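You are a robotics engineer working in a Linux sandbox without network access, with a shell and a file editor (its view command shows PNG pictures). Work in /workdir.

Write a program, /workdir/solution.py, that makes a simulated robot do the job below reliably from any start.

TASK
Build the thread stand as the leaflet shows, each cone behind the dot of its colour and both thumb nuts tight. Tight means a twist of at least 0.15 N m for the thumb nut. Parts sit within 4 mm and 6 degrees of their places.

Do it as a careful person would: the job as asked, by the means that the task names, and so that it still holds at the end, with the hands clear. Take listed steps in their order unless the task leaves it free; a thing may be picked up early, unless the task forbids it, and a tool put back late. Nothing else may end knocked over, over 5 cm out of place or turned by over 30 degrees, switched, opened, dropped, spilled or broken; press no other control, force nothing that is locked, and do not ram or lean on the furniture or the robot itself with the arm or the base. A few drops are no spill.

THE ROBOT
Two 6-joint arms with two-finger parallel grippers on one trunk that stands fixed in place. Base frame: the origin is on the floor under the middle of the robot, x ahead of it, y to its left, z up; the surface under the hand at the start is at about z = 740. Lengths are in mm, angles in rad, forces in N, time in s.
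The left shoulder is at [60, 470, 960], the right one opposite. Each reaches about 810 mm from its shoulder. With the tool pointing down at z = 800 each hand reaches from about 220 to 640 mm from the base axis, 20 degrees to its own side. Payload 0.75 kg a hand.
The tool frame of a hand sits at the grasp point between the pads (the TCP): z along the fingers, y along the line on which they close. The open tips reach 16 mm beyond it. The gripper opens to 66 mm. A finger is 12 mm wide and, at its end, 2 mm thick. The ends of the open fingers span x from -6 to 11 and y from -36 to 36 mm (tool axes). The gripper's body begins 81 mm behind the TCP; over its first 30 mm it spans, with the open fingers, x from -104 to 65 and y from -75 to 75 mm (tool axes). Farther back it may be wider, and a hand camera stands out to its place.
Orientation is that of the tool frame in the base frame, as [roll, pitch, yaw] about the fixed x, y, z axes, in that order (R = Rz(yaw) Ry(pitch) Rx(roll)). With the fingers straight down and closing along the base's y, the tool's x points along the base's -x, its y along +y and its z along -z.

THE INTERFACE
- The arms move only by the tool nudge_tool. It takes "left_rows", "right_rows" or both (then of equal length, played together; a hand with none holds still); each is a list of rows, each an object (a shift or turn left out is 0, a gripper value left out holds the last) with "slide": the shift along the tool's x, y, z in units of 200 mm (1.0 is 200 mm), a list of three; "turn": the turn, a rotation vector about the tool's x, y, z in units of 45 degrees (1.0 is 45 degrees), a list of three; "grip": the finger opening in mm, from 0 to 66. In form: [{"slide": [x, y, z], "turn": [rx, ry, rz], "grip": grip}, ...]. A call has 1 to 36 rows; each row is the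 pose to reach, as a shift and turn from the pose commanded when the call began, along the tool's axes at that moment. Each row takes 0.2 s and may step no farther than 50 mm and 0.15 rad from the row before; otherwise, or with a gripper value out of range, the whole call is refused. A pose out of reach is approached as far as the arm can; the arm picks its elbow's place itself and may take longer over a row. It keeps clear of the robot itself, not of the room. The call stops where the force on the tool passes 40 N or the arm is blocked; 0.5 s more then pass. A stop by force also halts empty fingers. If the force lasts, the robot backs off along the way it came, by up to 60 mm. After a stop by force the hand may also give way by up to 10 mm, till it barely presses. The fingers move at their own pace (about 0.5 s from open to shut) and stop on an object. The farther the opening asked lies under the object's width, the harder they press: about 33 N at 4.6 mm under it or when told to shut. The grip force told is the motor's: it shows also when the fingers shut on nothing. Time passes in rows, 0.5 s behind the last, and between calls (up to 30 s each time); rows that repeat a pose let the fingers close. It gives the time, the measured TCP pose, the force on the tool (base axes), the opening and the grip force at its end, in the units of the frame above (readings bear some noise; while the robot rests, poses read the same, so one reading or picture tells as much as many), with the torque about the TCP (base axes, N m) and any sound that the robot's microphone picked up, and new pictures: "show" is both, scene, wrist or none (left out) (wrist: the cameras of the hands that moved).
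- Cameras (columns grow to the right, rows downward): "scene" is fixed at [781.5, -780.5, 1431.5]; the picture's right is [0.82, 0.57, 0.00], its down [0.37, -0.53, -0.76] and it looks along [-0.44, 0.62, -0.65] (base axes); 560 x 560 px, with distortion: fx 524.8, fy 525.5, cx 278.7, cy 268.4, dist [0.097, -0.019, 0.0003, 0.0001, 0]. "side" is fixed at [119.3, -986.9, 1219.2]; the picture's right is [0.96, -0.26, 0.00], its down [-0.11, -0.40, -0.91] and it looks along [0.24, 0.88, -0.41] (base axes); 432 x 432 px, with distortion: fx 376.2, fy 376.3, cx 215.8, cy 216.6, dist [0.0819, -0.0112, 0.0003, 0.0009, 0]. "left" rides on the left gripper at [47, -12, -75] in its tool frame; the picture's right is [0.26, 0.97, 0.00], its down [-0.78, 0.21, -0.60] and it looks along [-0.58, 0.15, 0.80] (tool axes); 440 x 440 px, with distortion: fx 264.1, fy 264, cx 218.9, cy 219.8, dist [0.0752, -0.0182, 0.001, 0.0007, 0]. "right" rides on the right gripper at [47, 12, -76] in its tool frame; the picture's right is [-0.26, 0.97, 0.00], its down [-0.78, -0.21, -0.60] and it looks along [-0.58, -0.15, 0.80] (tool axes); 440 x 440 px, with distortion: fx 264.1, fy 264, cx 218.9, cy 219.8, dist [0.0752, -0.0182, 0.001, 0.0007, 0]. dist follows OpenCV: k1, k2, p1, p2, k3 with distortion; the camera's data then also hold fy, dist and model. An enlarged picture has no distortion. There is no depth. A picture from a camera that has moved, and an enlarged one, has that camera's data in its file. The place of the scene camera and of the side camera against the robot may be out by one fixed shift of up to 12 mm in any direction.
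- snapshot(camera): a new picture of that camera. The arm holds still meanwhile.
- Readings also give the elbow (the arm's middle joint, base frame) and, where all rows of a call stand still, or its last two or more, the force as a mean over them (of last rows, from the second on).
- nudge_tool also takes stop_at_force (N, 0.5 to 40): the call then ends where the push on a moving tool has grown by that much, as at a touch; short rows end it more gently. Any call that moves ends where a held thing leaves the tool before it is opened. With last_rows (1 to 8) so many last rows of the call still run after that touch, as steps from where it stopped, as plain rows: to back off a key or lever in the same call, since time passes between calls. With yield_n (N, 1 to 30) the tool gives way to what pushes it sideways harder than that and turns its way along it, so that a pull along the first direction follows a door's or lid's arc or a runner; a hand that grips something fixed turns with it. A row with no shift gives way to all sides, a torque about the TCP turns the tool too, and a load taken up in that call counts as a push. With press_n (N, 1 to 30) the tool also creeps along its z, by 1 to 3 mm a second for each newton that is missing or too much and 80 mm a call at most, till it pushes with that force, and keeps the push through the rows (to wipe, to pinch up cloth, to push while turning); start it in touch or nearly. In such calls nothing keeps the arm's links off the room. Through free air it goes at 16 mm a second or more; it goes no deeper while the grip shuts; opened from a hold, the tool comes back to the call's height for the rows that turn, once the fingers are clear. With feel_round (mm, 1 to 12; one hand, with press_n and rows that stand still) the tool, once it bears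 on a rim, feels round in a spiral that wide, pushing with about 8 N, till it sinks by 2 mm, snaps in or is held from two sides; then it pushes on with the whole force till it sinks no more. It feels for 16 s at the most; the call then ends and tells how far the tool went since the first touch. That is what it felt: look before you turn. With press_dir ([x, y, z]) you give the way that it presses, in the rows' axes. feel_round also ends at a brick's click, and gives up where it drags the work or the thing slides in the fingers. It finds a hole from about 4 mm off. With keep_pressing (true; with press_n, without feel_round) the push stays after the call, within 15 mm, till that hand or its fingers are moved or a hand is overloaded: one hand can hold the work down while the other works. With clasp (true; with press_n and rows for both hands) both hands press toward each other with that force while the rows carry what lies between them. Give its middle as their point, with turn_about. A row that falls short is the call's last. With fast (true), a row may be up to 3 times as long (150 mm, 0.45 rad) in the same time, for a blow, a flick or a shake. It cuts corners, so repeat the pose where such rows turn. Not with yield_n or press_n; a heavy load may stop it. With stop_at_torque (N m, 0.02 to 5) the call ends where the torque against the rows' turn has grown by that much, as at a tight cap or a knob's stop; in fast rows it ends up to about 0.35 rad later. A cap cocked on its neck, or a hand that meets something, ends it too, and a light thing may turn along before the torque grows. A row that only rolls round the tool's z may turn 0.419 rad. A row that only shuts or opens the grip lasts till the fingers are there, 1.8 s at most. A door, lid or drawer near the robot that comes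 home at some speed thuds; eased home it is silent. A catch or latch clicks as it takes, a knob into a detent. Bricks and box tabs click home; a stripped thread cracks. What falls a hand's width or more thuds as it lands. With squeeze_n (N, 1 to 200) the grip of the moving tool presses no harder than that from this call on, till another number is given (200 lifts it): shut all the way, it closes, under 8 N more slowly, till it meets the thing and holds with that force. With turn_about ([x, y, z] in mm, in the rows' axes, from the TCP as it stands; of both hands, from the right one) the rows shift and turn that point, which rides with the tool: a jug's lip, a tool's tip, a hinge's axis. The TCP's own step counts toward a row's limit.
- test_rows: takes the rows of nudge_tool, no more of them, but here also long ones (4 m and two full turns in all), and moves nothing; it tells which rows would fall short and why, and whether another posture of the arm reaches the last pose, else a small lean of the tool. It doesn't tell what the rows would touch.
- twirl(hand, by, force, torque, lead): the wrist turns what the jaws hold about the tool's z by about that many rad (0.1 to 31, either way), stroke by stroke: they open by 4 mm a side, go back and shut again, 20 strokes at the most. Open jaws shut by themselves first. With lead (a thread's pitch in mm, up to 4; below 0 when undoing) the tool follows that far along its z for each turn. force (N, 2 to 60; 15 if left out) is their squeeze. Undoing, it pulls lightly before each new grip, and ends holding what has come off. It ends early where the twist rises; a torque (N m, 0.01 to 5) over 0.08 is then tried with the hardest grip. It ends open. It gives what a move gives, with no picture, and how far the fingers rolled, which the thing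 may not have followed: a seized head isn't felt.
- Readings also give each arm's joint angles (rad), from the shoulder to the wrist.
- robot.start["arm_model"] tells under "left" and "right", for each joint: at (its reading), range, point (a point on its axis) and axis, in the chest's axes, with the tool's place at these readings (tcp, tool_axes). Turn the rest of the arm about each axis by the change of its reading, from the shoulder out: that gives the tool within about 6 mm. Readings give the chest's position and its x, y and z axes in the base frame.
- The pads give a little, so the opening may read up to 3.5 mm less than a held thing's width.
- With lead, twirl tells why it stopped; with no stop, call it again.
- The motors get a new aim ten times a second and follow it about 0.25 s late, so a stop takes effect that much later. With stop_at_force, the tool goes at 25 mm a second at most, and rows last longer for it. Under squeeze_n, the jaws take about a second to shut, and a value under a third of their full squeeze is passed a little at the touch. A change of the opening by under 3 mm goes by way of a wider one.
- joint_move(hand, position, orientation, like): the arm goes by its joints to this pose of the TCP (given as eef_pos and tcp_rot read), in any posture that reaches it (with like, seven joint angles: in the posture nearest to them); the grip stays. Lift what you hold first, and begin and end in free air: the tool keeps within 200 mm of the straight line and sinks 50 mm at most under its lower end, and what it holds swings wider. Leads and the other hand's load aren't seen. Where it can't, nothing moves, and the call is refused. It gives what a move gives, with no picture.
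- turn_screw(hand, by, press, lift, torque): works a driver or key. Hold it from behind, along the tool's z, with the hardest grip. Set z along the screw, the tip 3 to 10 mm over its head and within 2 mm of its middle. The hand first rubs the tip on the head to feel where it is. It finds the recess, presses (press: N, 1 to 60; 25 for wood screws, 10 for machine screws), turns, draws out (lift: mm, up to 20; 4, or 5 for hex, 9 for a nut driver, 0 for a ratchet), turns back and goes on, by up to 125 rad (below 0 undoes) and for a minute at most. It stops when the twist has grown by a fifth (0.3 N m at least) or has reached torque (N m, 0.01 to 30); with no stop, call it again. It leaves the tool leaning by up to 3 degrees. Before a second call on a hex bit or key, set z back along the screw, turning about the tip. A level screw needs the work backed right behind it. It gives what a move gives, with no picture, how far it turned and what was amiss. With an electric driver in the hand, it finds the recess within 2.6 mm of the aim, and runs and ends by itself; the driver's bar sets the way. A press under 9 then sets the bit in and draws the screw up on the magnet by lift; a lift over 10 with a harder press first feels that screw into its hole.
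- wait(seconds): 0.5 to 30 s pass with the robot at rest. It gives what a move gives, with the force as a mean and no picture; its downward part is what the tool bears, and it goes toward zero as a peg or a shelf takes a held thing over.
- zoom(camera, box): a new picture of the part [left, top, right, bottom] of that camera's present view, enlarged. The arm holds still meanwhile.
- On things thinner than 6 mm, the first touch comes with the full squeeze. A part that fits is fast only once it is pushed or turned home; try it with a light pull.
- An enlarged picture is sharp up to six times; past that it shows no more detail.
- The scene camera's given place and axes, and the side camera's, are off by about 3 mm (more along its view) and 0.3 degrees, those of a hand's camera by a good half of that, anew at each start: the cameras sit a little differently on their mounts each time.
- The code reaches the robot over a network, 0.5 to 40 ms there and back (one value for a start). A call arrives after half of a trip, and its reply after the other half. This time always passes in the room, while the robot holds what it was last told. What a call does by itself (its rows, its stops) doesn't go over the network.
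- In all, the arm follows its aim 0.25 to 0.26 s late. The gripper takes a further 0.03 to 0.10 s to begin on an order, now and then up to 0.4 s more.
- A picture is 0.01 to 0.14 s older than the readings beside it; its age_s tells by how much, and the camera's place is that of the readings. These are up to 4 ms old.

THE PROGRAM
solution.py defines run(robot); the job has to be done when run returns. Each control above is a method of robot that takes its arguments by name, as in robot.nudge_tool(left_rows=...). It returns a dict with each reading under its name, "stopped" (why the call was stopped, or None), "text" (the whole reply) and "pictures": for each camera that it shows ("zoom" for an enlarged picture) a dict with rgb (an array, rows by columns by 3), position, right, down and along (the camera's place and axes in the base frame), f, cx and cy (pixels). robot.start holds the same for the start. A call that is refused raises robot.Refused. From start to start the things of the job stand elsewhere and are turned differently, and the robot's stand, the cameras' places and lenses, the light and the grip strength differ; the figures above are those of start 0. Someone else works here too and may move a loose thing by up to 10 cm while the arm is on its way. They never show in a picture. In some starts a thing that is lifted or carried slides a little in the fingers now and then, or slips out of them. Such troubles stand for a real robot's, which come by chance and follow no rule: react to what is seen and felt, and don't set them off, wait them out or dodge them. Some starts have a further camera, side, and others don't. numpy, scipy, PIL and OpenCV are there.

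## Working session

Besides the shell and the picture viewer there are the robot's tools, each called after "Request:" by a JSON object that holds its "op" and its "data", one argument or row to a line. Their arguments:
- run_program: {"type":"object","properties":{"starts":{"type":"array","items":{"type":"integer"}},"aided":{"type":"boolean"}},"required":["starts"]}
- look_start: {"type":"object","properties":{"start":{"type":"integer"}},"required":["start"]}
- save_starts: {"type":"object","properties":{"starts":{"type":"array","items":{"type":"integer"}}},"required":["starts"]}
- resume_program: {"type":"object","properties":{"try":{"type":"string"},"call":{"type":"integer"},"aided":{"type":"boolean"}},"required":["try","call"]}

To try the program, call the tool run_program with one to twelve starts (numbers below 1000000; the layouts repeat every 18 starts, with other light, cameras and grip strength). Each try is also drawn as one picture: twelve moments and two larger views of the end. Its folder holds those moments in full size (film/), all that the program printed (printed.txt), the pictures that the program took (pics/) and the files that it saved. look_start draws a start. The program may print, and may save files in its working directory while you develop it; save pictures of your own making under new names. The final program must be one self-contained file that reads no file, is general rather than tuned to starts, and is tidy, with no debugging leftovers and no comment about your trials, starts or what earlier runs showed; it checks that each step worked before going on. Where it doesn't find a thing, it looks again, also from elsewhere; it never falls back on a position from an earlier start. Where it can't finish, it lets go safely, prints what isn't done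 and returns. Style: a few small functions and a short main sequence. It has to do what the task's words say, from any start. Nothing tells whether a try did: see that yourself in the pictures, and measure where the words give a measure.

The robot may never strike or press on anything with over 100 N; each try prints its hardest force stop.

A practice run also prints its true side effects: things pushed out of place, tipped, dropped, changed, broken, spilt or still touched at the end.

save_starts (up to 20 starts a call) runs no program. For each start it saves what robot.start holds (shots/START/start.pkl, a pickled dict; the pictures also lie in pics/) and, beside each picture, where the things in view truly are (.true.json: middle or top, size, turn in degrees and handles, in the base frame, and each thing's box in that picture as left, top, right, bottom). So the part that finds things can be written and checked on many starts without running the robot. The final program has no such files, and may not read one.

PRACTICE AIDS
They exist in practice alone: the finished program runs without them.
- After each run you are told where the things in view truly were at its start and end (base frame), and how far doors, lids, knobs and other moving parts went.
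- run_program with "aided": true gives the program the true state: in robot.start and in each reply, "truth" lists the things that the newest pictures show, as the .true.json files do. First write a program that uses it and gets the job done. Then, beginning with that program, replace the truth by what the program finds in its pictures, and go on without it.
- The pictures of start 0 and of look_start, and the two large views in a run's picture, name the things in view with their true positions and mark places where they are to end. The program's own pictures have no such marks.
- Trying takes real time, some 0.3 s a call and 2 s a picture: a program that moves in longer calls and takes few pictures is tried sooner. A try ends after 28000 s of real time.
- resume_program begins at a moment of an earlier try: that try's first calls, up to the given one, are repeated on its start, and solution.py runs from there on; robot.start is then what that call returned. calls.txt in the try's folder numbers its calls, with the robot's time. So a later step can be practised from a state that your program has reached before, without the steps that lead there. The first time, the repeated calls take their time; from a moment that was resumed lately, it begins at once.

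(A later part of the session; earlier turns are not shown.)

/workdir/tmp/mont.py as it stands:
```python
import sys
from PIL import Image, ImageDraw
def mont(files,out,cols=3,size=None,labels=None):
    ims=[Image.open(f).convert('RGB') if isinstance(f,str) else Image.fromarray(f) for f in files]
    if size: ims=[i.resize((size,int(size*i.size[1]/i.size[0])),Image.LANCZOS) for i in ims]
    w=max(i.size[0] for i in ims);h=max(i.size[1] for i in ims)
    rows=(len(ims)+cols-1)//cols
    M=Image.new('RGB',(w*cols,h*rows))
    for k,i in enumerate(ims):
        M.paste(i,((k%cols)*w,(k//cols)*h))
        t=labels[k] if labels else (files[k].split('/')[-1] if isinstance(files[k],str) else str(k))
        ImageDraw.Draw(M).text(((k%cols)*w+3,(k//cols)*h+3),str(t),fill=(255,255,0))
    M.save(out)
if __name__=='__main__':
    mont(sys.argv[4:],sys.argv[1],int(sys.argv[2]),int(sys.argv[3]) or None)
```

```bash
cd /workdir && cat src/10_geom.py src/20_vision.py
```

```text
"""Builds the thread stand in the leaflet's order.

Bobbin, dishes, holders, cones, posts, guide bar, thumb nuts. The hand cameras
find every part by fitting its outline, and the stand's base doubles as the
target on which both arms are calibrated. Lengths are in mm and angles in rad;
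a pose is a 4 x 4 matrix, and a part's frame sits in the middle of its foot.
"""
import itertools
from dataclasses import dataclass, field

import cv2
import numpy as np
from numpy import pi, radians
from numpy.linalg import inv, norm
from scipy.ndimage import gaussian_filter1d
from scipy.spatial.transform import Rotation


class Trouble(Exception):
    """A step did not work."""


# ---------------------------------------------------------------- geometry

def shift(point):
    pose = np.tile(np.eye(4), np.shape(point)[:-1] + (1, 1))
    pose[..., :3, 3] = point
    return pose


def up(height):
    return shift(np.multiply.outer(height, [0, 0, 1]))


def spin(axis, angle):
    """Turn about the x, y or z axis (0, 1, 2)."""
    pose = np.tile(np.eye(4), np.shape(angle) + (1, 1))
    i, j = (axis + 1) % 3, (axis + 2) % 3
    pose[..., i, i] = pose[..., j, j] = np.cos(angle)
    pose[..., j, i] = np.sin(angle)
    pose[..., i, j] = -pose[..., j, i]
    return pose


def twist(step):
    """Pose from a shift and a rotation vector."""
    pose = shift(step[..., :3])
    pose[..., :3, :3] = Rotation.from_rotvec(step[..., 3:]).as_matrix()
    return pose


def untwist(pose):
    return np.concatenate([pose[..., :3, 3], Rotation.from_matrix(pose[..., :3, :3]).as_rotvec()], -1)


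def put(pose, points):
    """Points of a frame in its parent's frame."""
    points = np.asarray(points, float)
    if points.ndim == 1:
        return pose[..., :3, :3] @ points + pose[..., :3, 3]
    return points @ np.swapaxes(pose[..., :3, :3], -1, -2) + pose[..., None, :3, 3]


def between(start, end, spacing=15.0):
    """Poses on the straight way from one pose to another, without the first."""
    step = untwist(inv(start) @ end)
    count = int(max(norm(step[:3]), 150 * norm(step[3:])) / spacing) + 1
    return start @ twist(np.outer(np.arange(1, count + 1) / count, step))


def heading(pose):
    return np.arctan2(-pose[0, 1], pose[1, 1])


def slant(pose):
    return np.arccos(np.clip(pose[2, 2], -1, 1))


def apart(a, b):
    """Level distance between two poses."""
    return norm(a[..., :2, 3] - b[..., :2, 3], axis=-1)


def pointing(yaw, lean):
    """Fingers down; a negative lean swings the hand's camera over the fingertips."""
    return spin(2, yaw) @ spin(1, pi - np.asarray(lean))


# -------------------------------------------------------------- kinematics

SIDES = {'right': -1, 'left': 1}
UPPER_ARM, FOREARM, HAND, ELBOW_BEND = 305.87, 300.0, 199.72, 0.196
JOINT_LOW = np.array([-2.0, -1.5, 0.52, -2.6, 0.3, -2.93])
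JOINT_HIGH = np.array([2.0, 1.17, 2.75, 2.6, 2.1, 2.93])


def shoulder(side):
    return np.array([60.0, 470.0 * SIDES[side], 960.0])


def links(side, q):
    """Poses of elbow, wrist and tool."""
    elbow = shift(shoulder(side)) @ spin(2, q[..., 0]) @ spin(1, q[..., 1] + ELBOW_BEND) @ up(UPPER_ARM)
    wrist = elbow @ spin(1, q[..., 2] - ELBOW_BEND) @ up(FOREARM)
    return elbow, wrist, wrist @ spin(2, q[..., 3]) @ spin(1, q[..., 4]) @ spin(2, q[..., 5]) @ up(HAND)


def forward(side, q):
    return links(side, np.asarray(q))[2]


def inverse(side, tool):
    """Joint angles for tool poses, falling short of far ones; `reachable` tells which of them hold."""
    wrist = put(tool, [0, 0, -HAND]) - shoulder(side)
    span = norm(wrist, axis=-1)
    bend = np.arccos(np.clip((span ** 2 - UPPER_ARM ** 2 - FOREARM ** 2) / (2 * UPPER_ARM * FOREARM), -1, 0.95))
    waist = np.arctan2(wrist[..., 1], wrist[..., 0])
    lift = np.arccos(wrist[..., 2] / span) - np.arctan2(FOREARM * np.sin(bend), UPPER_ARM + FOREARM * np.cos(bend))
    rest = spin(1, -lift - bend) @ spin(2, -waist) @ tool
    return np.stack([waist, lift - ELBOW_BEND, bend + ELBOW_BEND, np.arctan2(rest[..., 1, 2], rest[..., 0, 2]),
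                     np.arccos(np.clip(rest[..., 2, 2], -1, 1)), np.arctan2(rest[..., 2, 1], -rest[..., 2, 0])], -1)


def reachable(q):
    return ((q > JOINT_LOW) & (q < JOINT_HIGH)).all(-1)


def weight_torque(q):
    """Torque of the arm's own weight on each joint, in N m."""
    nudged = np.asarray(q)[..., None, :] + np.vstack([np.zeros(6), 1e-4 * np.eye(6)])
    elbow, wrist, tool = links('right', nudged)
    energy = 9.81e-3 * (0.96 * elbow[..., 2, 3] + 0.43 * wrist[..., 2, 3] + 0.9 * put(tool, [-12, 0, -105])[..., 2])
    return (energy[..., :1] - energy[..., 1:]) / 1e-4


# ------------------------------------------------------------------ vision

class View:
    """An undistorted picture with the camera's place."""

    def __init__(self, picture):
        self.image = picture['rgb'].astype(np.float32)
        self.size = len(self.image)
        self.lens = np.array([[picture['f'], 0, picture['cx']], [0, picture['f'], picture['cy']], [0, 0, 1]])
        self.pose = shift(picture['position'])
        axes = np.array([picture['right'], picture['down'], picture['along']]).T
        self.pose[:3, :3] = Rotation.from_matrix(axes).as_matrix()
        self.covered = np.zeros(self.image.shape[:2], np.uint8)
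        self.joints = None

    def project(self, points):
        rays = put(inv(self.pose), points) @ self.lens.T
        return rays[..., :2] / np.maximum(rays[..., 2:], 1.0)

    def scale(self, point):
        """Pixels per mm at a point."""
        return self.lens[0, 0] / max(put(inv(self.pose), point)[2], 20.0)

    def sample(self, pixels, image=None):
        grid = np.clip(pixels, -9, 9999).astype(np.float32).reshape(len(pixels), -1, 2)
        image = self.image if image is None else image
        values = cv2.remap(image, grid, None, cv2.INTER_LINEAR, borderMode=cv2.BORDER_REPLICATE)
        return values.reshape(pixels.shape[:-1] + image.shape[2:])

    def shows(self, pixels):
        return (pixels.min(-1) > 3) & (pixels.max(-1) < self.size - 4) & (self.sample(pixels, self.covered) == 0)

    def without(self, bodies):
        """This view with convex bodies, given by their corners, masked out."""
        view = object.__new__(View)
        view.__dict__.update(self.__dict__, covered=self.covered.copy())
        for corners in bodies:
            ahead = corners[put(inv(self.pose), corners)[:, 2] > 8]
            if len(ahead) > 2:
                cv2.fillConvexPoly(view.covered, cv2.convexHull(self.project(ahead).astype(np.int32)), 255)
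        return view

    def plan(self, corner, size, step):
        """The picture as it falls on a level rectangle, and where that is seen."""
        camera = self.lens @ inv(self.pose)[:3]
        warp = np.c_[camera[:, :2] * step, camera @ np.r_[corner, 1]]
        size = tuple(int(n / step) for n in size)
        flags = cv2.WARP_INVERSE_MAP | cv2.INTER_LINEAR
        seen = cv2.warpPerspective(255 - self.covered, warp, size, flags=flags) == 255
        seen &= np.add.outer(warp[2, 1] * np.arange(size[1]), warp[2, 0] * np.arange(size[0])) + warp[2, 2] > 0
        return cv2.warpPerspective(self.image, warp, size, flags=flags), seen


# An outline is an array with one row for each edge point: place, direction and
# shade (1 if the picture is lighter to the left of the direction, -1 if darker).

def arc(centre, radius, shade, count=32, start=0.0, span=2 * pi):
    angle = start + (np.arange(count) + 0.5) / count * span
    cos, sin, zero = np.cos(angle), np.sin(angle), np.zeros(count)
    return np.c_[centre + radius * np.c_[cos, sin, zero], -sin, cos, zero, zero + shade]


def ribbed(radius, z, ribs, depth):
    angle = np.arange(96) * pi / 48
    rim = radius * (1 + depth * np.cos(ribs * angle)) * np.exp(1j * angle)
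    way = np.exp(1j * np.angle(np.roll(rim, -1) - np.roll(rim, 1)))
    return np.c_[rim.real, rim.imag, np.full(96, z), way.real, way.imag, np.zeros((96, 2))]


def line(start, end, shade, count):
    way = np.subtract(end, start)
    return np.c_[start + np.outer((np.arange(count) + 0.5) / count, way), np.tile([*way / norm(way), shade], (count, 1))]


def rectangle(centre, half_x, half_y, shade, spacing, corner=0.0):
    edges = []
    for k in range(4):
        a, b = (half_y, half_x) if k % 2 else (half_x, half_y)
        frame = shift(centre) @ spin(2, k * pi / 2)
        edges.append(line(*put(frame, [[a, corner - b, 0], [a, b - corner, 0]]), shade, int(2 * b / spacing)))
        if corner > 2:
            edges.append(arc(put(frame, [a - corner, b - corner, 0]), corner, shade, 5, k * pi / 2, pi / 2))
    return np.vstack(edges)


def flanks(solid, eye, shade, count):
    """The two silhouette lines of an upright frustum (x, y, r0, z0, r1, z1)."""
    x, y, r0, z0, r1, z1 = solid
    ratio = (r0 + (r1 - r0) * (eye[2] - z0) / (z1 - z0)) / max(np.hypot(eye[0] - x, eye[1] - y), 1e-6)
    if abs(ratio) >= 1:
        return np.zeros((0, 7))
    edges = []
    for side in (1, -1):
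        frame = shift([x, y, 0]) @ spin(2, np.arctan2(eye[1] - y, eye[0] - x) + side * np.arccos(ratio))
        edges.append(line(*put(frame, [[r0, 0, z0], [r1, 0, z1]])[::side], shade, count))
    return np.vstack(edges)


def facing(edges, eye):
    """Which points of a level, anticlockwise outline have their wall towards the eye."""
    return (eye[0] - edges[:, 0]) * edges[:, 4] > (eye[1] - edges[:, 1]) * edges[:, 3]


def unhidden(edges, eye, solids):
    """The edge points that no upright frustum hides from the eye."""
    x, y, r0, z0, r1, z1 = np.array(solids, float).T
    px, py, pz = edges[:, :3].T[..., None]
    dx, dy, dz = (eye - edges[:, :3]).T[..., None]
    enter, leave = np.sort([(z0 + 0.1 - pz) / dz, (z1 - 0.1 - pz) / dz], 0).clip(0, 1)
    slope = (r1 - r0) / (z1 - z0)
    radius, growth = r0 - 0.2 + slope * (pz - z0), slope * dz
    a = dx ** 2 + dy ** 2 - growth ** 2
    b = (px - x) * dx + (py - y) * dy - radius * growth
    c = (px - x) ** 2 + (py - y) ** 2 - radius ** 2
    t = np.array([enter, leave, np.clip(-b / np.maximum(a, 1e-9), enter, leave)])
    return edges[~((enter < leave) & (((a * t + 2 * b) * t + c).min(0) < 0)).any(1)]


def projected(view, shape, pose):
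    """The points of a shape's outline that are in view, thinned out: rows, pixels and normals to their left."""
    edges = shape(put(inv(pose), view.pose[:3, 3]))
    pixels = view.project(put(pose, edges[:, :3]))
    along = view.project(put(pose, edges[:, :3] + 0.1 * edges[:, 3:6])) - pixels
    normals = along[:, ::-1] * [1, -1] / (norm(along, axis=1, keepdims=True) + 1e-9)
    keep = np.unique(pixels // 3 @ [1, 1e4], return_index=True)[1]
    keep = keep[view.shows(pixels[keep])]
    return edges[keep], pixels[keep], normals[keep]


def find_edges(view, pixels, normals, shades, reach):
    """The likeliest edge along each normal, and whether there is one."""
    across = np.arange(-reach - 3, reach + 3.1, 0.5)
    grid = (pixels[:, None, None] + across[:, None, None] * normals[:, None, None]
            + np.linspace(-2, 2, 4)[:, None] * (normals[:, ::-1] * [1, -1])[:, None, None])
    profile = 20 * np.sqrt(view.sample(grid).mean(2) + 4)
    slope = 2 * gaussian_filter1d(profile, 1.6, axis=1, order=1)
    strength = norm(slope, axis=2) * (slope.sum(2) * shades[:, None] >= 0)
    before, peak, after = strength[:, 5:-7], strength[:, 6:-6], strength[:, 7:-5]
    merit = peak * (peak >= before) * (peak >= after) * np.exp(-(across[6:-6] / reach) ** 2)
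    best = np.arange(len(pixels)), merit.argmax(1)
    fine = 0.25 * (before - after)[best] / np.minimum((before - 2 * peak + after)[best], -1e-6)
    found = pixels + (across[6:-6][best[1]] + fine.clip(-0.5, 0.5))[:, None] * normals
    return found, (merit[best] > 0) & (peak[best] > 4) & view.shows(found)


@dataclass
class Match:
    pose: np.ndarray
    share: float = 0.0      # of the outline in view, how much lies on an edge
    count: int = 0
    information: np.ndarray = None


def fit(view, shape, start, slack, reaches):
    """Moves a shape onto the picture's edges; slack is the start's spread in mm and degrees."""
    prior = np.diag(np.r_[slack[:3], radians(slack[3:])] ** -2.0)
    probes = np.vstack([np.zeros(6), np.diag([1e-2] * 3 + [1e-4] * 3)])
    step = np.zeros(6)
    for reach in reaches:
        edges, pixels, normals = projected(view, shape, start @ twist(step))
        if len(edges) < 8:
            return Match(start)
        found, good = find_edges(view, pixels, normals, edges[:, 6], reach)
        for _ in range(5):
            misses = ((view.project(put(start @ twist(step + probes), edges[:, :3])) - found) * normals).sum(-1)
            slopes = (misses[1:] - misses[0]) / probes.sum(0)[:, None]
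            weights = good / (1 + (5 * misses[0] / reach) ** 2) / (reach / 4) ** 2
            information = (slopes * weights) @ slopes.T
            step -= np.linalg.solve(information + prior, (slopes * weights) @ misses[0] + prior @ step)
    close = good & (abs(misses[0]) < 0.4 * reaches[-1])
    return Match(start @ twist(step), close.mean(), int(close.sum()), information)


def best_of(view, shape, poses, blur=1.0):
    """Of poses that lie close together, the one whose outline follows the picture's edges best."""
    middle = poses[len(poses) // 2]
    edges, _, normals = projected(view, shape, middle)
    if len(edges) < 8:
        return middle
    image = cv2.GaussianBlur(20 * np.sqrt(view.image + 4), (0, 0), blur)
    pixels = view.project(put(poses, edges[:, :3]))
    across, along = (view.sample(pixels + blur * way, image) - view.sample(pixels - blur * way, image)
                     for way in (normals, normals[:, ::-1] * [1, -1]))
    power, stray = (across ** 2).sum(-1), (along ** 2).sum(-1)
    merit = (power * (across.sum(-1) * edges[:, 6] >= 0) - stray) / (power + stray + 150)
    return poses[(merit * view.shows(pixels)).sum(1).argmax()]


def around(pose, radius, count=11):
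    """Poses on a level grid around a pose."""
    steps = np.linspace(-radius, radius, count)
    return shift([(x, y, 0) for x in steps for y in steps]) @ pose


def ring_response(image, seen, rings):
    """How well concentric circles (radius in pixels, shade) match around each pixel of a plan."""
    image = cv2.GaussianBlur(20 * np.sqrt(image + 4), (0, 0), 0.8)
    dx, dy = (cv2.Sobel(image, -1, *order, scale=1 / 4) for order in ((1, 0), (0, 1)))
    xx, xy, yy = (dx * dx).sum(2), (dx * dy).sum(2), (dy * dy).sum(2)
    gain = cv2.erode(seen.astype(np.float32), np.ones((5, 5))) / (xx + yy + 100)
    total = 0
    for radius, shade in rings:
        y, x = np.mgrid[-int(radius) - 2:int(radius) + 3, -int(radius) - 2:int(radius) + 3]
        band, angle = np.exp(-(np.hypot(x, y) - radius) ** 2), np.arctan2(y, x) * (1 if shade else 2)
        if shade:
            cos, sin = (-shade * d.sum(2) * np.sqrt(gain / 3) for d in (dx, dy))
        else:
            cos, sin = (xx - yy) * gain, 2 * xy * gain
        total += (cv2.filter2D(cos, -1, band * np.cos(angle)) + cv2.filter2D(sin, -1, band * np.sin(angle))) / band.sum()
    return total / len(rings)


def best_rectangle(feature, corner, step, patches):
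    """Best level pose, lying roughly crosswise, for weighted patches (x, y, half x, half y, weight) on a plan."""
    half = int(max(np.hypot(abs(x) + a, abs(y) + b) for x, y, a, b, _ in patches) / step) + 2
    rows, columns = np.mgrid[-half:half + 1, -half:half + 1] * step
    results = []
    for yaw in radians(np.arange(-126, -53, 2)):
        u, v = columns * np.cos(yaw) + rows * np.sin(yaw), rows * np.cos(yaw) - columns * np.sin(yaw)
        kernel = sum(weight * np.clip(np.minimum(a - abs(u - x), b - abs(v - y)) / step + 0.5, 0, 1)
                     for x, y, a, b, weight in patches)
        response = cv2.filter2D(feature.astype(np.float32), -1, kernel / kernel.clip(0).sum(),
                                borderType=cv2.BORDER_CONSTANT)
        _, merit, _, (column, row) = cv2.minMaxLoc(response)
        results.append((merit, shift(corner + step * np.array([column, row, 0])) @ spin(2, yaw)))
    return max(results, key=lambda result: result[0])[1]
```

```bash
cd /workdir && cat src/30_models.py src/40_arm.py
```

```text
# ------------------------------------------------------------------- parts

TABLE, PLATE, SPINDLE_TOP, PIN_TOP, SOCKET_TOP, POST_FOOT = 740.0, 16.0, 101.0, 36.0, 45.6, 16.0
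TRAY_FLOOR, TRAY_RIM, LEAFLET_SLOPE = 6.0, 12.0, radians(55)
SPINDLES = [(x, 11.0) for x in (109.5, 36.5, -36.5, -109.5)]
SOCKETS = [(160.0, 11.0), (-160.0, 11.0)]
PIN, DOT_ROW = (0.0, -37.0), -40.0
BASE_SOLIDS = ([(*at, 4, PLATE, 4, SPINDLE_TOP) for at in SPINDLES] + [(*PIN, 2.6, PLATE, 2.6, PIN_TOP)]
               + [(*at, 15, PLATE, 15, SOCKET_TOP) for at in SOCKETS])
HUES = {'red': 357, 'yellow': 44, 'green': 132, 'blue': 228}


def box(pose, half_x, half_y, low, high, corner=0.0):
    """A body with rounded upright edges: its middle's pose, its half sizes and the rounding."""
    return pose @ up((low + high) / 2), np.array([half_x, half_y, (high - low) / 2]), corner


def corners(body, margin=0.0):
    pose, half, corner = body
    ring = arc((0, 0, 0), 1.03, 0, 12)[:, :2]
    ring = np.sign(ring) * (half[:2] - corner) + ring * (corner + margin)
    return put(pose, [(*xy, side * (half[2] + margin)) for xy in ring for side in (1, -1)])


def block_outline(eye, half_x, half_y, low, high, spacing):
    top, foot = (rectangle((0, 0, z), half_x, half_y, 0, spacing, 1.0) for z in (high, low))
    edges = [top[facing(top, eye) | (eye[2] > high)], foot[facing(foot, eye)]]
    for i, j in itertools.product((1, -1), repeat=2):
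        if i * eye[0] > half_x or j * eye[1] > half_y:
            edges.append(line((i * half_x, j * half_y, low), (i * half_x, j * half_y, high), 0, int(high - low) // 6))
    return np.vstack(edges)


def grips(height, leans, depth=10.0):
    """Tool poses that take a part at a height on its axis, so far beyond the TCP."""
    return up(height) @ pointing(0, radians(leans)) @ up(-depth)


class Round:
    """A kind of turned part. It is made of frustums (r0, z0, r1, z1) and shows circles (radius, z, shade),
    the top face's two first; all but the first may have ribs (number, share of the radius). Tone is the
    range of the top face's brightness against the ground, width what the fingers span at the grip's height."""
    turns = spin(2, radians(np.arange(0, 360, 15)))

    def __init__(self, name, solids, rings, tone, width, grip, ribs=(0, 0)):
        self.name, self.rings, self.tone, self.width, self.ribs = name, rings, tone, width, ribs
        self.grips = grips(grip, [0, -10, 10, -20, 20, -30, 30, -40, 40, -50, 50, -60])
        self.height, self.radius = solids[-1][3], max(solid[0] for solid in solids)
        self.solids = np.array([(0, 0, *solid) for solid in solids], float)
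        self.solids[:, 2::2] *= 1 - 2 * ribs[1]
        self.spheres, self.bodies = [], []
        for r0, z0, r1, z1 in solids:
            cuts = np.linspace((r0, z0), (r1, z1), 2 + int(r0 - r1) // 2)
            for (radius, low), (_, high) in zip(cuts, cuts[1:]):
                self.bodies.append(box(np.eye(4), radius, radius, low, high, radius))
                self.spheres.append((0, 0, high, radius))

    def outline(self, eye, relief=1):
        edges = [arc((0, 0, z), radius, shade) for radius, z, shade in self.rings]
        if self.ribs[0]:
            edges[1:] = [ribbed(radius, z, self.ribs[0], relief * self.ribs[1]) for radius, z, _ in self.rings[1:]]
        else:
            edges += [flanks(solid, eye, 0, int(solid[5] - solid[3]) // 4) for solid in self.solids]
        return unhidden(np.vstack(edges), eye, self.solids)


class Post:
    name, height, radius, width, ribs = 'post', 220.0, 8.5, 12.0, (0, 0)
    bodies = [box(np.eye(4), 6, 6, 0, 200), box(np.eye(4), 3, 3, 200, 220, 3)]
    spheres = [(0, 0, z, 10) for z in range(5, 200, 15)]
    turns = spin(2, radians([0, 90, 180, 270]))
    grips = np.vstack([grips(180, [0, -7, 7, 14, -14]), grips(95, [-75, -90, 75, -60, 60])])

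    @staticmethod
    def outline(eye):
        stud = (0, 0, 2.95, 200, 2.95, 218.8)
        edges = [block_outline(eye, 5.9, 5.9, 0.2, 199.75, 1.0), flanks(stud, eye, 0, 10),
                 arc((0, 0, 200), 2.95, 0, 16), arc((0, 0, 220), 1.8, 0, 16)]
        return unhidden(np.vstack(edges), eye, [stud])


class Bar:
    name, height, radius, width, ribs = 'guide bar', 8.0, 172.0, 22.0, (0, 0)
    bodies = [box(np.eye(4), 172, 11, 0, 8)]
    spheres = [(x, 0, 4, 13) for x in range(-165, 166, 15)]
    turns = spin(2, radians([0, 180]))
    grips = np.vstack([shift([-140, 0, 4]) @ spin(0, radians(roll)) @ grips(0, [25, 35, 15, 45])
                       for roll in (0, 6, -6, 12, -12, 20, -20)])

    @staticmethod
    def outline(eye):
        edges = [block_outline(eye, 172, 11, 0, 8, 4)] + [arc((x, 0, 8), 4, 0, 24) for x, _ in SOCKETS]
        return np.vstack(edges + [arc((x, 0, 8), 7.25, 0, 20) for x, _ in SPINDLES])


class Socket:
    name, height, radius, width, ribs = 'socket', SOCKET_TOP, 15.0, 22.0, (0, 0)
    turns, grips = Post.turns, grips(34, [0, -15, 15, -30, 30, -45, 45])

    @staticmethod
    def outline(eye):
        mouth = rectangle((0, 0, SOCKET_TOP - 0.5), 6.6, 6.6, -1, 1, 1.5)
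        return np.vstack([block_outline(eye, 10.9, 10.9, PLATE, SOCKET_TOP - 0.3, 1.5), mouth])


BOBBIN = Round('bobbin', [(10.5, 0, 10.5, 11)], [(3.1, 11, -1), (10.5, 11, 0), (10.5, 1.4, 0)], (0.85, 9), 21, 8.5)
NUT = Round('thumb nut', [(8, 0, 8, 5), (12, 5, 12, 15)], [(3.3, 15, -1), (11.85, 15.2, 0), (12.1, 5.2, -1)],
            (0, 0.85), 24.5, 10.5, (24, 0.022))
DISH = Round('dish', [(34.5, 0, 34.5, 6), (9, 6, 9, 18)], [(4.5, 18, -1), (9, 18, 0), (34.5, 6, 0), (31.9, 6, -1)],
             (0, 1.25), 18, 11.5)
HOLDER = Round('holder', [(23, 0, 17.5, 40)], [(5.1, 40, -1), (17.1, 37.8, 1), (22.2, 0.2, 0)],
               (1.25, 9), 39, 24, (8, 0.042))
CONE = Round('cone', [(29.5, 0, 29.5, 7), (29.6, 7, 22.1, 97), (14.6, 97, 13.7, 112)],
             [(11, 112, -1), (13.65, 112, 1), (14.95, 103, 1), (22.15, 97, 0), (29.8, 7, 0)], (1.1, 9), 47, 80)
STUD = Round('stud', [(2.95, 0, 2.95, 12)], [(1.8, 12, 0), (2.95, 10.8, 0), (4, 0, 0)], None, 6, 6)
POST, BAR, SOCKET = Post(), Bar(), Socket()


@dataclass(eq=False)
class Part:
    kind: object
    pose: np.ndarray
    colour: str = None
    seated: bool = False

    @property
    def bodies(self):
        return [(self.pose @ pose, half, corner) for pose, half, corner in self.kind.bodies]

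    @property
    def top(self):
        return put(self.pose, [0, 0, self.kind.height])


def base_outline(eye):
    rim = rectangle((0, 0, 0), 177, 55, 1, 7, 14.4)
    rim[:, 2] = np.where(facing(rim, eye), PLATE - 11.8, PLATE - 1.1)
    edges = [rim] + [arc((x, DOT_ROW, PLATE + 0.2), 7.25, -1, 20) for x, _ in SPINDLES]
    edges += [flanks((x, y, 3.95, PLATE + 4, 3.95, SPINDLE_TOP - 5), eye, 0, 10) for x, y in SPINDLES]
    edges += [rectangle((x, y, SOCKET_TOP), 6.4, 6.4, -1, 3, 1.5) for x, y in SOCKETS]
    return unhidden(np.vstack(edges), eye, BASE_SOLIDS)


def colour_at(view, points):
    """Median colour of those points that are in view, or None."""
    pixels = view.project(points)
    shown = view.shows(pixels)
    return np.median(view.sample(pixels)[shown], 0) if shown.mean() > 0.3 else None


def colour_name(rgb):
    if rgb is None or np.ptp(rgb) < 0.25 * rgb.max():
        return None
    hue = cv2.cvtColor(np.float32([[rgb]]), cv2.COLOR_RGB2HSV)[0, 0, 0]
    return min(HUES, key=lambda name: abs((hue - HUES[name] + 180) % 360 - 180))


def dot_colours(view, base):
    white = colour_at(view, put(base, line((-150, -20, PLATE), (150, -20, PLATE), 0, 30)[:, :3]))
    dots = [colour_at(view, put(base, arc((x, DOT_ROW, PLATE), 3, 0, 8)[:, :3])) for x, _ in SPINDLES]
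    return [None if dot is None or white is None else colour_name(dot / white) for dot in dots]


def greenness(image):
    return (2 * image[..., 1] - image[..., 0] - image[..., 2]) / (image.sum(-1) + 10)


def find_base(view):
    """The base in a wide view: a pale plate on the green mat, with four dots."""
    corner = np.array([200, -350, TABLE + PLATE])
    image, seen = view.plan(corner, (450, 800), 4)
    pose = best_rectangle((2 * pale(image) - 1) * seen, corner, 4, [(0, 0, 177, 55, 3), (0, 0, 197, 75, -2)])
    matches = [fit(view, base_outline, pose @ spin(2, turn), [20, 20, 20, 4, 4, 4], [20, 14, 9, 5, 3, 2])
               for turn in (0, pi)]
    return max(matches, key=lambda match: match.count)


def wooden(image):
    red, green, blue = image.transpose(2, 0, 1)
    return (red > 1.15 * green) & (green > 1.22 * blue) & (green < 2.2 * blue)


def pale(image):
    return (greenness(image) < 0.07) & (image.mean(2) > 0.5 * np.percentile(image, 97))


def pink(image):
    red, green, blue = image.transpose(2, 0, 1)
    return (red > 1.3 * green) & (blue > 0.97 * green) & (red < 2.2 * green)


def find_pattern(views, test, corner, size, step, patches):
    """The pose at which weighted patches best cover what passes a colour test."""
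    plans = [view.plan(corner, size, step) for view in views]
    feature = sum(test(image) * seen for image, seen in plans) / np.maximum(sum(seen for _, seen in plans), 1)
    return best_rectangle(feature, corner, step, patches)


def best_fit(views, shape, pose, slack, reaches):
    return max((fit(view, shape, pose, slack, reaches) for view in views), key=lambda match: match.count)


def find_tray(views, side):
    corner = (170, 340 * SIDES[side] - 300, TABLE + TRAY_RIM)
    patches = [(0, 0, 123, 165, -0.3), (0, 0, 118, 160, 1.3), (0, 0, 112, 154, -1.3), (0, 0, 107, 149, 0.3)]
    pose = find_pattern(views, wooden, corner, (560, 600), 2, patches) @ up(-TRAY_RIM)
    rims = np.vstack([rectangle((0, 0, TRAY_RIM), 118, 160, 1, 8), rectangle((0, 0, TRAY_RIM), 113, 155, -1, 8)])
    return best_fit(views, lambda eye: rims, pose, [3, 3, 0.01, 0.01, 0.01, 1], [3, 2, 2]).pose


def find_wall(views):
    """The frame of the mat's left edge, with x towards the mat."""
    return find_pattern(views, lambda image: greenness(image) > 0.1, (300, 450, TABLE), (450, 500), 5,
                        [(20, 0, 20, 150, 1), (-40, 0, 40, 150, -1)])


def find_leaflet(views):
    """The frame of the leaning sheet's middle."""
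    patches = [(0, 0, 210, 40, 2), (0, -12, 235, 52, -1)]
    pose = find_pattern(views, pale, (500, -400, TABLE + 10), (350, 900), 5, patches)
    pose = pose @ shift([0, -40, 0]) @ spin(0, LEAFLET_SLOPE) @ shift([0, 148.5, 0])
    sheet = rectangle((0, 0, 0), 210, 148.5, 1, 10)
    return best_fit(views, lambda eye: sheet, pose, [10, 10, 10, 0.3, 2, 2], [14, 9, 5, 3]).pose


def find_bar(views):
    patches = [(x, 0, size, size, weight) for x, _ in SPINDLES for size, weight in ((7, 1.3), (14, -0.3))]
    pose = find_pattern(views, pink, (170, -350, TABLE + 28), (450, 800), 2.5, patches)
    return best_fit(views, BAR.outline, pose @ up(-8), [4, 4, 2, 0.1, 0.1, 2], [7, 5, 3, 2])


def fit_part(view, kind, pose, slack, reaches):
    """Fits a part; one with ribs first without them, and then from several turns."""
    if not kind.ribs[0]:
        return fit(view, kind.outline, pose, slack, reaches)
    smooth = fit(view, lambda eye: kind.outline(eye, 0), pose, [*slack[:5], 0.01], reaches[:1] * 3).pose
    starts = [pose, *(smooth @ spin(2, np.arange(3) * 2 * pi / 3 / kind.ribs[0]))]
    return max((fit(view, kind.outline, start, slack, reaches[-3:]) for start in starts), key=lambda match: match.count)


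def looks_right(view, kind, pose):
    """Whether the top face has this kind's brightness and no colour."""
    face = colour_at(view, put(pose, arc((0, 0, kind.height), (kind.rings[0][0] + kind.rings[1][0]) / 2, 0)[:, :3]))
    ground = colour_at(view, put(pose, arc((0, 0, 0), kind.radius + 14, 0)[:, :3]))
    if face is None or ground is None:
        return False
    return kind.tone[0] < face.sum() / (ground.sum() + 1) < kind.tone[1] and np.ptp(face) < 0.33 * face.max()


def find_round(view, kind, corner, size):
    """Upright parts of a kind in a level rectangle of the table."""
    step = min(kind.rings[1][0] / 8, (kind.rings[1][0] - kind.rings[0][0]) / 2.6)
    corner = np.array([*corner, TABLE + 3 + kind.height])
    image, seen = view.plan(corner, size, step)
    if not seen.any():
        return []
    left, top, width, height = cv2.boundingRect(seen.astype(np.uint8))
    window = np.s_[top:top + height, left:left + width]
    response = ring_response(image[window], seen[window], [(radius / step, shade) for radius, _, shade in kind.rings[:2]])
    peaks = np.argwhere((response > 0.52) & (response == cv2.dilate(response, np.ones((15, 15)))))
    matches = []
    for row, column in sorted(peaks, key=lambda peak: -response[tuple(peak)])[:10]:
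        pose = shift(corner + [step * (left + column), step * (top + row), -kind.height])
        match = fit_part(view, kind, pose, [3, 3, 3, 0.01, 0.01, 5], [4, 3, 2])
        if match.share * response[row, column] > 0.46 and match.count > 28 and looks_right(view, kind, match.pose):
            matches.append(match)
    return matches


# --------------------------------------------------------------------- arm

SAG = radians([0, 0.135, 0.11, 0.5, 0.4, 0])                # per N m of weight
FRICTION = radians([0.14, 0.1, 0.12, 0.24, 0.3, 0.25])      # how far a joint trails its aim
LOAD_FRICTION = radians([0, 0.09, 0.1, 0.1, 0.1, 0])        # more of that per N m
BACKLASH = radians([0.02, 0.01, 0.04, 0.05, 0.05, 0.07])
OPEN = 66.0
FINGER_SPHERES = [(4.5, 1, 15, 1.2), (6.5, 3, 6, 2.3), (9, 5.7, -5, 3.3), (11, 9, -16, 5), (13, 12, -28, 7),
                  (17, 17, -43, 10), (12, 17, -60, 11)]
HAND_SPHERES = [(0, y, -90, 21) for y in range(-57, 58, 19)] + [
    (15, 0, -94, 22), (-15, 0, -94, 22), (54, 14, -86, 15), (54, -14, -86, 15), (40, 0, -108, 20),
    (-80, 0, -120, 36), (-50, 0, -128, 28), (0, 0, -135, 38), (0, 0, -168, 38)]


def hand_spheres(gap):
    return HAND_SPHERES + [(x * across, (gap / 2 + y) * side, z, radius) for x, y, z, radius in FINGER_SPHERES
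                           for across in (-1, 0, 1) for side in (1, -1)]


class Arm:
    """One arm. Its joint angles are the readings plus the calibrated offsets."""

    def __init__(self, robot, side):
        self.robot, self.side = robot, side
        self.errors = np.zeros(14)      # joint offsets, camera mount, flex of shoulder and elbow
        self.reading, self.play, self.way = None, np.zeros(6), np.zeros(6)
        self.trim = np.zeros((2, 6))    # learnt additions to sag and friction
        self.note(robot.start)
        self.aim = self.read_pose
        self.start_view = View(robot.start['pictures'][side])
        self.mount = inv(self.read_pose) @ self.start_view.pose
        self.load = self.hold = None    # the part in the fingers and its pose in the tool's frame

    def note(self, reply):
        self.reply = reply
        self.gap = reply[self.side + '_finger_gap']
        self.read_pose = shift(reply[self.side + '_eef_pos'])
        self.read_pose[:3, :3] = Rotation.from_euler('xyz', reply[self.side + '_tcp_rot']).as_matrix()
        before, self.reading = self.reading, inverse(self.side, self.read_pose)
        if reply['stopped']:
            self.aim = forward(self.side, self.reading - SAG * weight_torque(self.reading))
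        if before is not None:
            self.play = np.clip(self.play + before - self.reading, -BACKLASH, BACKLASH)

    def settle(self):
        """Makes the present pose the commanded one."""
        self.aim = forward(self.side, self.reading - SAG * weight_torque(self.reading))
        angles = Rotation.from_matrix(self.aim[:3, :3]).as_euler('xyz')
        self.note(self.robot.joint_move(hand=self.side, position=self.aim[:3, 3].tolist(), orientation=angles.tolist()))

    def offsets(self, q, errors=None):
        errors = self.errors if errors is None else errors
        return errors[:6] + weight_torque(q) * np.r_[0, errors[12:], 0, 0, 0]

    @property
    def q(self):
        return self.reading + self.play + self.offsets(self.reading)

    @property
    def tool(self):
        return forward(self.side, self.q)

    def camera(self, joints, errors):
        return forward(self.side, joints + self.offsets(joints, errors)) @ self.mount @ twist(errors[6:12])

    def look(self, part, margin):
        """A picture enlarged to a part and so many mm around it."""
        whole = self.start_view
        whole.pose = self.camera(self.reading + self.play, self.errors)
        edges, pixels, _ = projected(whole, part.kind.outline, part.pose)
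        if len(edges) < 8:
            return self.picture()
        margin *= whole.scale(put(part.pose, edges[:, :3].mean(0)))
        half = np.clip((np.ptp(pixels, axis=0).max() / 2 + margin) / whole.size, 1 / 12, 1 / 2)
        middle = np.clip((pixels.min(0) + pixels.max(0)) / 2 / whole.size, half, 1 - half)
        return self.picture(np.r_[middle - half, middle + half])

    def picture(self, box=(0, 0, 1, 1)):
        """A picture from this hand, with the fingers masked out."""
        box = np.multiply(box, self.start_view.size).round().tolist()
        view = View(self.robot.zoom(camera=self.side, box=box)['pictures']['zoom'])
        view.joints = self.reading + self.play
        view.pose = self.camera(view.joints, self.errors)
        pad = self.gap / 2 + (1.2 if self.load else 0)
        finger = np.array([(side * x, pad + y, z) for side in (1, -1) for x, y, z in
                           [(8, -1.5, 18.5), (8, 4, 18.5), (28, 5, -42), (28, 29, -42), (20, 7, -70), (20, 29, -70)]])
        return view.without([put(self.tool, finger * [1, side, 1]) for side in (1, -1)])

    def spheres(self, q, gap, loaded=True):
        """Centres and radii of spheres that fill the hand, its load and the forearm."""
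        hand = hand_spheres(gap)
        if self.load and loaded:
            hand += [(*put(self.hold, sphere[:3]), sphere[3]) for sphere in self.load.kind.spheres]
        hand = np.array(hand)
        _, wrist, tool = links(self.side, q)
        forearm = put(wrist, [(0, 0, -z) for z in range(0, 250, 50)])
        return np.concatenate([put(tool, hand[:, :3]), forearm], -2), np.r_[hand[:, 3], [38] * 5]

    @property
    def bodies(self):
        return [box(shift(centre), r, r, -r, r, r) for centre, r in zip(*self.spheres(self.q, self.gap, False))]

    def lengths(self, path):
        """How many plain rows each stretch of a joint path takes."""
        steps = np.linspace([self.q, *path[:-1]], path, 9)
        poses = forward(self.side, steps)
        moves = untwist((inv(poses[:-1]) @ poses[1:]).reshape(-1, 4, 4)).reshape(8, -1, 2, 3)
        return np.maximum(8 * (norm(moves, axis=-1) / [45, 0.14]).max((0, 2)), abs(steps[-1] - steps[0]).max(1) / 0.2)

    def aims(self, path, counts):
        """Poses to command so that the soft joints follow a path; the last comes twice."""
        steps = np.vstack([np.linspace(a, b, count + 1)[1:] for a, b, count in zip([self.q, *path], path, counts)])
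        steps, ways = np.vstack([steps, steps[-1]]), [np.zeros(6)]
        for change in np.diff([self.q, *steps], axis=0):
            ways.append(np.clip(ways[-1] + change / radians(0.08), -1, 1))
        ways, self.way, torque = np.array(ways[1:]), ways[-1], weight_torque(steps)
        lead = ways * (FRICTION + LOAD_FRICTION * abs(torque) + self.trim[1]) - SAG * torque + self.trim[0]
        return forward(self.side, steps - self.offsets(steps) + ways * BACKLASH + lead)

    def learn(self, goal):
        """Trims the allowance for sag and friction by where the joints came to rest."""
        miss = np.clip(goal - self.q, -0.015, 0.015) * (abs(self.way) > 0.9)
        self.trim = np.clip(self.trim + [0.4 * miss, 0.2 * miss * self.way], -0.03, 0.03)

    def rows(self, aims, grip=None):
        """Rows for nudge_tool that lead through these poses."""
        steps = untwist(inv(self.aim) @ aims)
        self.aim = aims[-1]
        return [{'slide': (step[:3] / 200).tolist(), 'turn': (step[3:] / (pi / 4)).tolist(),
                 **({} if grip is None else {'grip': float(grip)})} for step in steps]


def send(aims, grip=None, **options):
    """Commands one or both arms through poses."""
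    arm, poses = next(iter(aims.items()))
    for first in range(0, len(poses), 36):
        rows = {arm.side + '_rows': arm.rows(aims[arm][first:first + 36], grip) for arm in aims}
        reply = arm.robot.nudge_tool(**rows, **options)
        for arm in aims:
            arm.note(reply)
        if reply['stopped']:
            raise Trouble(reply['stopped'])


def set_fingers(arms, grip):
    send({arm: arm.aim[None] for arm in arms}, grip)


def roll(arm, angle):
    """Turns the tool about its own axis."""
    send({arm: arm.aim @ spin(2, np.linspace(0, angle, 2 + int(abs(angle) / 0.3))[1:])})


def follow(paths, grip=None, pace=2.0, free=True):
    """Leads one or both arms along joint paths, in step."""
    counts = (np.max([arm.lengths(path) for arm, path in paths.items()], 0) / pace).astype(int) + 1
    send({arm: arm.aims(path, counts) for arm, path in paths.items()}, grip, fast=True)
    if free:
        for arm, path in paths.items():
            arm.learn(path[-1])


def glide(tools, grip=None, pace=0.5, free=True):
    """Takes one or both tools straight to poses."""
    paths = {arm: inverse(arm.side, between(arm.tool, tool)) for arm, tool in tools.items()}
    count = min(len(path) for path in paths.values())
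    follow({arm: path[-count:] for arm, path in paths.items()}, grip, pace, free)


def steer(tools, tolerance, grip=None, point=(0, 0, 10)):
    """Glides and corrects until a point of the first tool is within a tolerance along x, y and z."""
    arm, tool = next(iter(tools.items()))
    tool, trim = forward(arm.side, inverse(arm.side, tool)), arm.trim
    for _ in range(6):
        glide(tools, grip)
        miss = put(tool, point) - put(arm.tool, point)
        log('steer', miss)
        if norm(miss / tolerance) < 1:
            return
    arm.trim = trim
```

```bash
cd /workdir && cat src/50_world.py; cat tmp/t12.py; cat dev/dry.py; cat dev/lib.py; cat tmp/sub.py
```

```text
# ------------------------------------------------------------------- bench

ERROR_SPREAD = np.r_[radians([2, 2, 2, 2.5, 2.5, 2.5]), 2, 2, 2, radians([0.25] * 3), radians([0.03, 0.05])]
SIGHT_SPREAD = np.r_[0.3, 0.3, 0.3, radians([0.07] * 3)]


class Bench:
    """What is known of the robot's errors and of the things on the table."""

    def __init__(self, robot):
        self.robot = robot
        self.arms = [Arm(robot, side) for side in SIDES]
        self.place = np.zeros(3)        # x, y and heading of the base
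        self.doubt = np.diag(np.r_[ERROR_SPREAD, ERROR_SPREAD, 100, 100, 1] ** 2)
        self.colours, self.parts, self.fixtures, self.trays = [], [], [], []

    @property
    def base(self):
        return shift([*self.place[:2], TABLE]) @ spin(2, self.place[2])

    def other(self, arm):
        return self.arms[1 - self.arms.index(arm)]

    def calibrate(self, arm, view, match, moved=0.0):
        """Kalman update of an arm's errors and the base's place from one sighting of the base."""
        seen = inv(view.pose) @ match.pose
        carry = np.kron(np.eye(2), seen[:3, :3])
        carry[:3, 3:] = np.cross(seen[:3, 3], seen[:3, :3], axis=0)
        noise = carry @ inv(match.information) @ carry.T + np.diag(SIGHT_SPREAD ** 2)
        own = np.r_[14 * self.arms.index(arm) + np.arange(14), 28:31]
        self.doubt += np.diag(np.r_[0.005 * ERROR_SPREAD, 0.005 * ERROR_SPREAD, moved, moved, moved / 150] ** 2)

        def miss(x):
            base = shift([*x[14:16], TABLE]) @ spin(2, x[16])
            return untwist(inv(arm.camera(view.joints, x[:14])) @ base @ inv(seen))

        state = before = np.r_[self.arms[0].errors, self.arms[1].errors, self.place]
        slopes = np.zeros((6, len(state)))
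        for _ in range(3):
            now = miss(state[own])
            slopes[:, own] = np.transpose([miss(state[own] + step) - now for step in 1e-5 * np.eye(17)]) / 1e-5
            gain = self.doubt @ slopes.T @ inv(slopes @ self.doubt @ slopes.T + noise)
            state = before - gain @ (now - slopes @ (state - before))
        self.doubt -= gain @ slopes @ self.doubt
        self.doubt = (self.doubt + self.doubt.T) / 2
        former = self.base
        self.arms[0].errors, self.arms[1].errors, self.place = np.split(state, [14, 28])
        for part in self.parts:
            part.pose = self.base @ inv(former) @ part.pose if part.seated else part.pose
        view.pose = arm.camera(view.joints, arm.errors)

    def bodies(self, ignored=None):
        """All that a hand must keep clear of."""
        bodies = [box(np.eye(4), 2000, 2000, 0, TABLE), box(np.eye(4), 182, 650, 0, 835),
                  box(self.base, 177, 55, 0, PLATE, 14), *self.fixtures]
        bodies += [box(self.base @ shift([x, y, 0]), min(r, 11), min(r, 11), low, high, 2.5)
                   for x, y, r, low, _, high in BASE_SOLIDS]
        skipped = [ignored] + [arm.load for arm in self.arms]
        return bodies + [body for part in self.parts if part not in skipped for body in part.bodies]

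    def floor(self, pose):
        """The height of what a loose part stands on."""
        for frame, half, height in [(self.base, (177, 55), PLATE)] + [(t, (115, 157), TRAY_FLOOR) for t in self.trays]:
            if (abs((inv(frame) @ pose)[:2, 3]) < half).all():
                return TABLE + height
        return TABLE

    def masked(self, view, wanted=None):
        """A view without the parts that may hide the wanted part, or the base."""
        near = [part for part in self.parts if wanted is None or part.top[2] > wanted.pose[2, 3] + 3
                and apart(part.pose, view.pose) < apart(wanted.pose, view.pose) - 8]
        return view.without([corners(body, 2) for part in near for body in part.bodies])

    def sight_base(self, arm, moved=1.0):
        """Improves the calibration and the base's place, if this hand's camera sees enough of the base."""
        view = self.masked(arm.picture())
        match = fit(view, base_outline, self.base, [8, 8, 8, 2, 2, 2], [14, 9, 5, 3, 2])
        log('base', arm.side, match.share, match.count, untwist(inv(self.base) @ match.pose) * [1, 1, 1, 57, 57, 57])
        if match.share > 0.65 and match.count > 60:
            self.calibrate(arm, view, match, moved)
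            return True
        return False

    def note_fixtures(self, views):
        self.trays = [find_tray(views, side) for side in SIDES]
        rack, sheet = self.trays[0] @ shift([0, 118, 0]), find_leaflet(views)
        self.leaflet = box(sheet, 215, 153, -6, 4)
        prop = shift([*sheet[:2, 3], TABLE]) @ spin(2, heading(sheet)) @ shift([0, 60, 0])
        self.fixtures = [box(rack, 75, 18, 0, 36), box(find_wall(views) @ shift([-200, 0, 0]), 205, 900, 0, 900),
                         self.leaflet, box(prop, 190, 70, 0, 120)]
        self.fixtures += [box(self.trays[0] @ shift([x, 60, 0]), 2.3, 2.3, 0, 14, 2.3) for x in (-70, 0, 70)]
        for tray, side in itertools.product(self.trays, (1, -1)):
            self.fixtures += [box(tray @ shift([115.5 * side, 0, 0]), 2.5, 160, 0, TRAY_RIM),
                              box(tray @ shift([0, 157.5 * side, 0]), 118, 2.5, 0, TRAY_RIM)]
        self.parts += [Part(POST, rack @ shift([x, 0, TRAY_FLOOR])) for x in (50, -50)]
        bar = find_bar(views).pose
        self.parts.append(Part(BAR, bar))
        self.fixtures.append(box(up(TABLE - bar[2, 3]) @ bar, 182, 34, 0, TRAY_RIM))

    def note_round_parts(self, views):
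        """Replaces the loose turned parts by those that these views show."""
        self.parts = [part for part in self.parts if part.seated or not isinstance(part.kind, Round)]
        sockets = [box(self.base @ shift([*at, 0]), 11, 11, PLATE, SOCKET_TOP) for at in SOCKETS]
        views = [view.without([corners(body, 2) for body in sockets + [self.leaflet]]) for view in views]
        for kind in (CONE, DISH, HOLDER, NUT, BOBBIN):
            found = [(match, view) for view in views
                     for match in find_round(self.masked(view), kind, (170, -700), (700, 1400))]
            for match, view in sorted(found, key=lambda pair: -pair[0].count * pair[0].share):
                pose = lowered(view, kind, match.pose, self.floor(match.pose))
                if distances(pose[None, :3, 3] + [0, 0, 4], [b for p in self.parts for b in p.bodies]).min() > 6:
                    self.parts.append(Part(kind, pose, cone_colour(view, pose) if kind is CONE else None))


def lowered(view, kind, pose, floor):
    """A sighted pose moved along the line of sight until it stands on a floor."""
    sight = put(pose, [0, 0, kind.height]) - view.pose[:3, 3]
    return shift(sight * (floor - pose[2, 3]) / sight[2]) @ pose


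def cone_colour(view, pose):
    return colour_name(colour_at(view, put(pose, arc((0, 0, 97), 19, 0)[:, :3])))


def distances(points, bodies):
    """From each point to each body; negative inside."""
    poses, halves, rounding = (np.array(column, np.float32) for column in zip(*bodies))
    frames = inv(poses)
    x, y, z = (abs(np.float32(points) @ frames[:, i, :3].T + frames[:, i, 3]) - halves[:, i] for i in range(3))

    def joined(a, b):
        return np.hypot(a.clip(0), b.clip(0)) + np.maximum(a, b).clip(None, 0)

    return joined(joined(x + rounding, y + rounding) - rounding, z)


exec(open('dev/dry.py').read())
for n in eval(sys.argv[1]):
    B=drybench(n); t=time.time(); TIME[0]=0; LOGS.clear()
    bar=[p for p in B.parts if p.kind is BAR][0].pose; B.fixtures.append(box(up(TABLE - bar[2, 3]) @ bar, 182, 34, 0, TRAY_RIM))
    try:
        for seat in list_seats(B):
            if seat.kind in (BOBBIN,DISH,HOLDER,CONE) and len(sys.argv)<3:
                p=[p for p in B.parts if p.kind is seat.kind and not p.seated][0]; p.pose=B.base@seat.place; p.seated=True
            elif seat.kind is BAR: fit_bar(B,seat)
            else: fit_on(B,fetch(B,seat),seat)
    except Trouble as e: print(seat.kind.name,e)
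    print(n,round(TIME[0]),round(time.time()-t),[l for l in LOGS if l[0] in 'tUpr'])
exec(open('/workdir/dev/lib.py').read())
KINDS={k.name:k for k in (BOBBIN,NUT,DISH,HOLDER,CONE,POST,BAR)}
def drybench(n):
    B=Bench(Fake(n)); B.colours=['blue','red','green','yellow']
    B.place,B.trays,B.fixtures,B.leaflet,P=pickle.load(open(f'/workdir/tmp/bench{n}.pkl','rb')); B.parts=[Part(KINDS[k],p,c) for k,p,c in P]; return B
TIME=[0]; LOGS=[]
def follow(paths,grip=None,pace=2.0,free=True):
    TIME[0]+=.7+.2*((np.max([a.lengths(p) for a,p in paths.items()],0)/pace).astype(int)+1).sum()
    if pace==.6: LOGS.append('tight')
    for a,p in paths.items():
        if not reachable(p[-1]) and pace<.6: LOGS.append('UNREACH%s'%np.degrees(p[-1]).round())
        a.reading=np.array(p[-1]); a.gap=a.gap if grip is None else grip
LAST=[None]
def set_fingers(arms,grip):
    for a in arms: a.gap=grip or LAST[0].kind.width
def measure(bench,arm,part,*a,**k):
    LAST[0]=part; v=arm.start_view; v.pose=arm.tool@arm.mount; return Match(part.pose,1,100)
Bench.sight_base=lambda *a,**k:True
def log(*a,**k):
    if a[0] in('relay','direct','plan'): LOGS.append(' '.join(str(np.round(x)) if not isinstance(x,str) else x[0] for x in a).replace('.0',''))
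import os,sys,glob,json,pickle,time
os.environ['OPENBLAS_NUM_THREADS']='1'
for f in sorted(glob.glob('/workdir/src/*.py')): exec(compile(open(f).read(),f,'exec'))
sys.path.insert(0,'/workdir/tmp')
from mont import mont
np.set_printoptions(precision=2,suppress=True,linewidth=170)
def loadpic(f):
    d=json.load(open(f[:-4]+'.json')); d['rgb']=cv2.imread(f)[:,:,::-1].copy(); return d
def truth(s):
    T={}
    for f in glob.glob(f'/workdir/shots/{s%18}/pics/*.true.json'):
        for t in json.load(open(f))['things']: T[(t['name'],*t['centre'])]=t
    return list(T.values())
class Fake:
    def __init__(s,n=0): s.start=pickle.load(open(f'/workdir/shots/{n}/start.pkl','rb'))
    def zoom(s,camera,box): return {'pictures':{'zoom':s.start['pictures'][camera]}}
def overlay(view,items,k=2,mask=True):
    im=view.image.copy()
    if mask: im[view.covered>0]=im[view.covered>0]*.7+[40,0,0]
    im=cv2.resize(im.clip(0,255).astype(np.uint8),None,fx=k,fy=k,interpolation=cv2.INTER_CUBIC)
    for shape,pose,col in items:
        e,p,n=projected(view,shape,pose)
        for a in p: cv2.circle(im,tuple(((a+.5)*k).astype(int)),1,col,-1)
    return im
def views(run):
    V,place,err=pickle.load(open(f'/workdir/runs/{run}/views.pkl','rb')); out=[]
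    for s,t,d in V:
        v=object.__new__(View); v.__dict__.update(d); v.image=v.image.astype(np.float32); v.side=s; v.tag=t; out.append(v)
    return out,place,err
def log(*a,**k): pass
def loadv(f):
    s,d,pose,extra=pickle.load(open(f,'rb')); v=object.__new__(View); v.__dict__.update(d)
    v.image=cv2.imdecode(v.image,-1).astype(np.float32); v.covered=cv2.imdecode(v.covered,-1); v.s=s; v.found=pose; v.extra=extra; v.file=f; return v
def sub(f,a,b):
    f='/workdir/'+f; s=open(f).read(); assert s.count(a)==1,(f,a[:60],s.count(a)); open(f,'w').write(s.replace(a,b))
def cut(f,a,b,new):
    f='/workdir/'+f; s=open(f).read(); i=s.index(a); j=s.index(b,i+1) if b else len(s); open(f,'w').write(s[:i]+new+s[j:])
```

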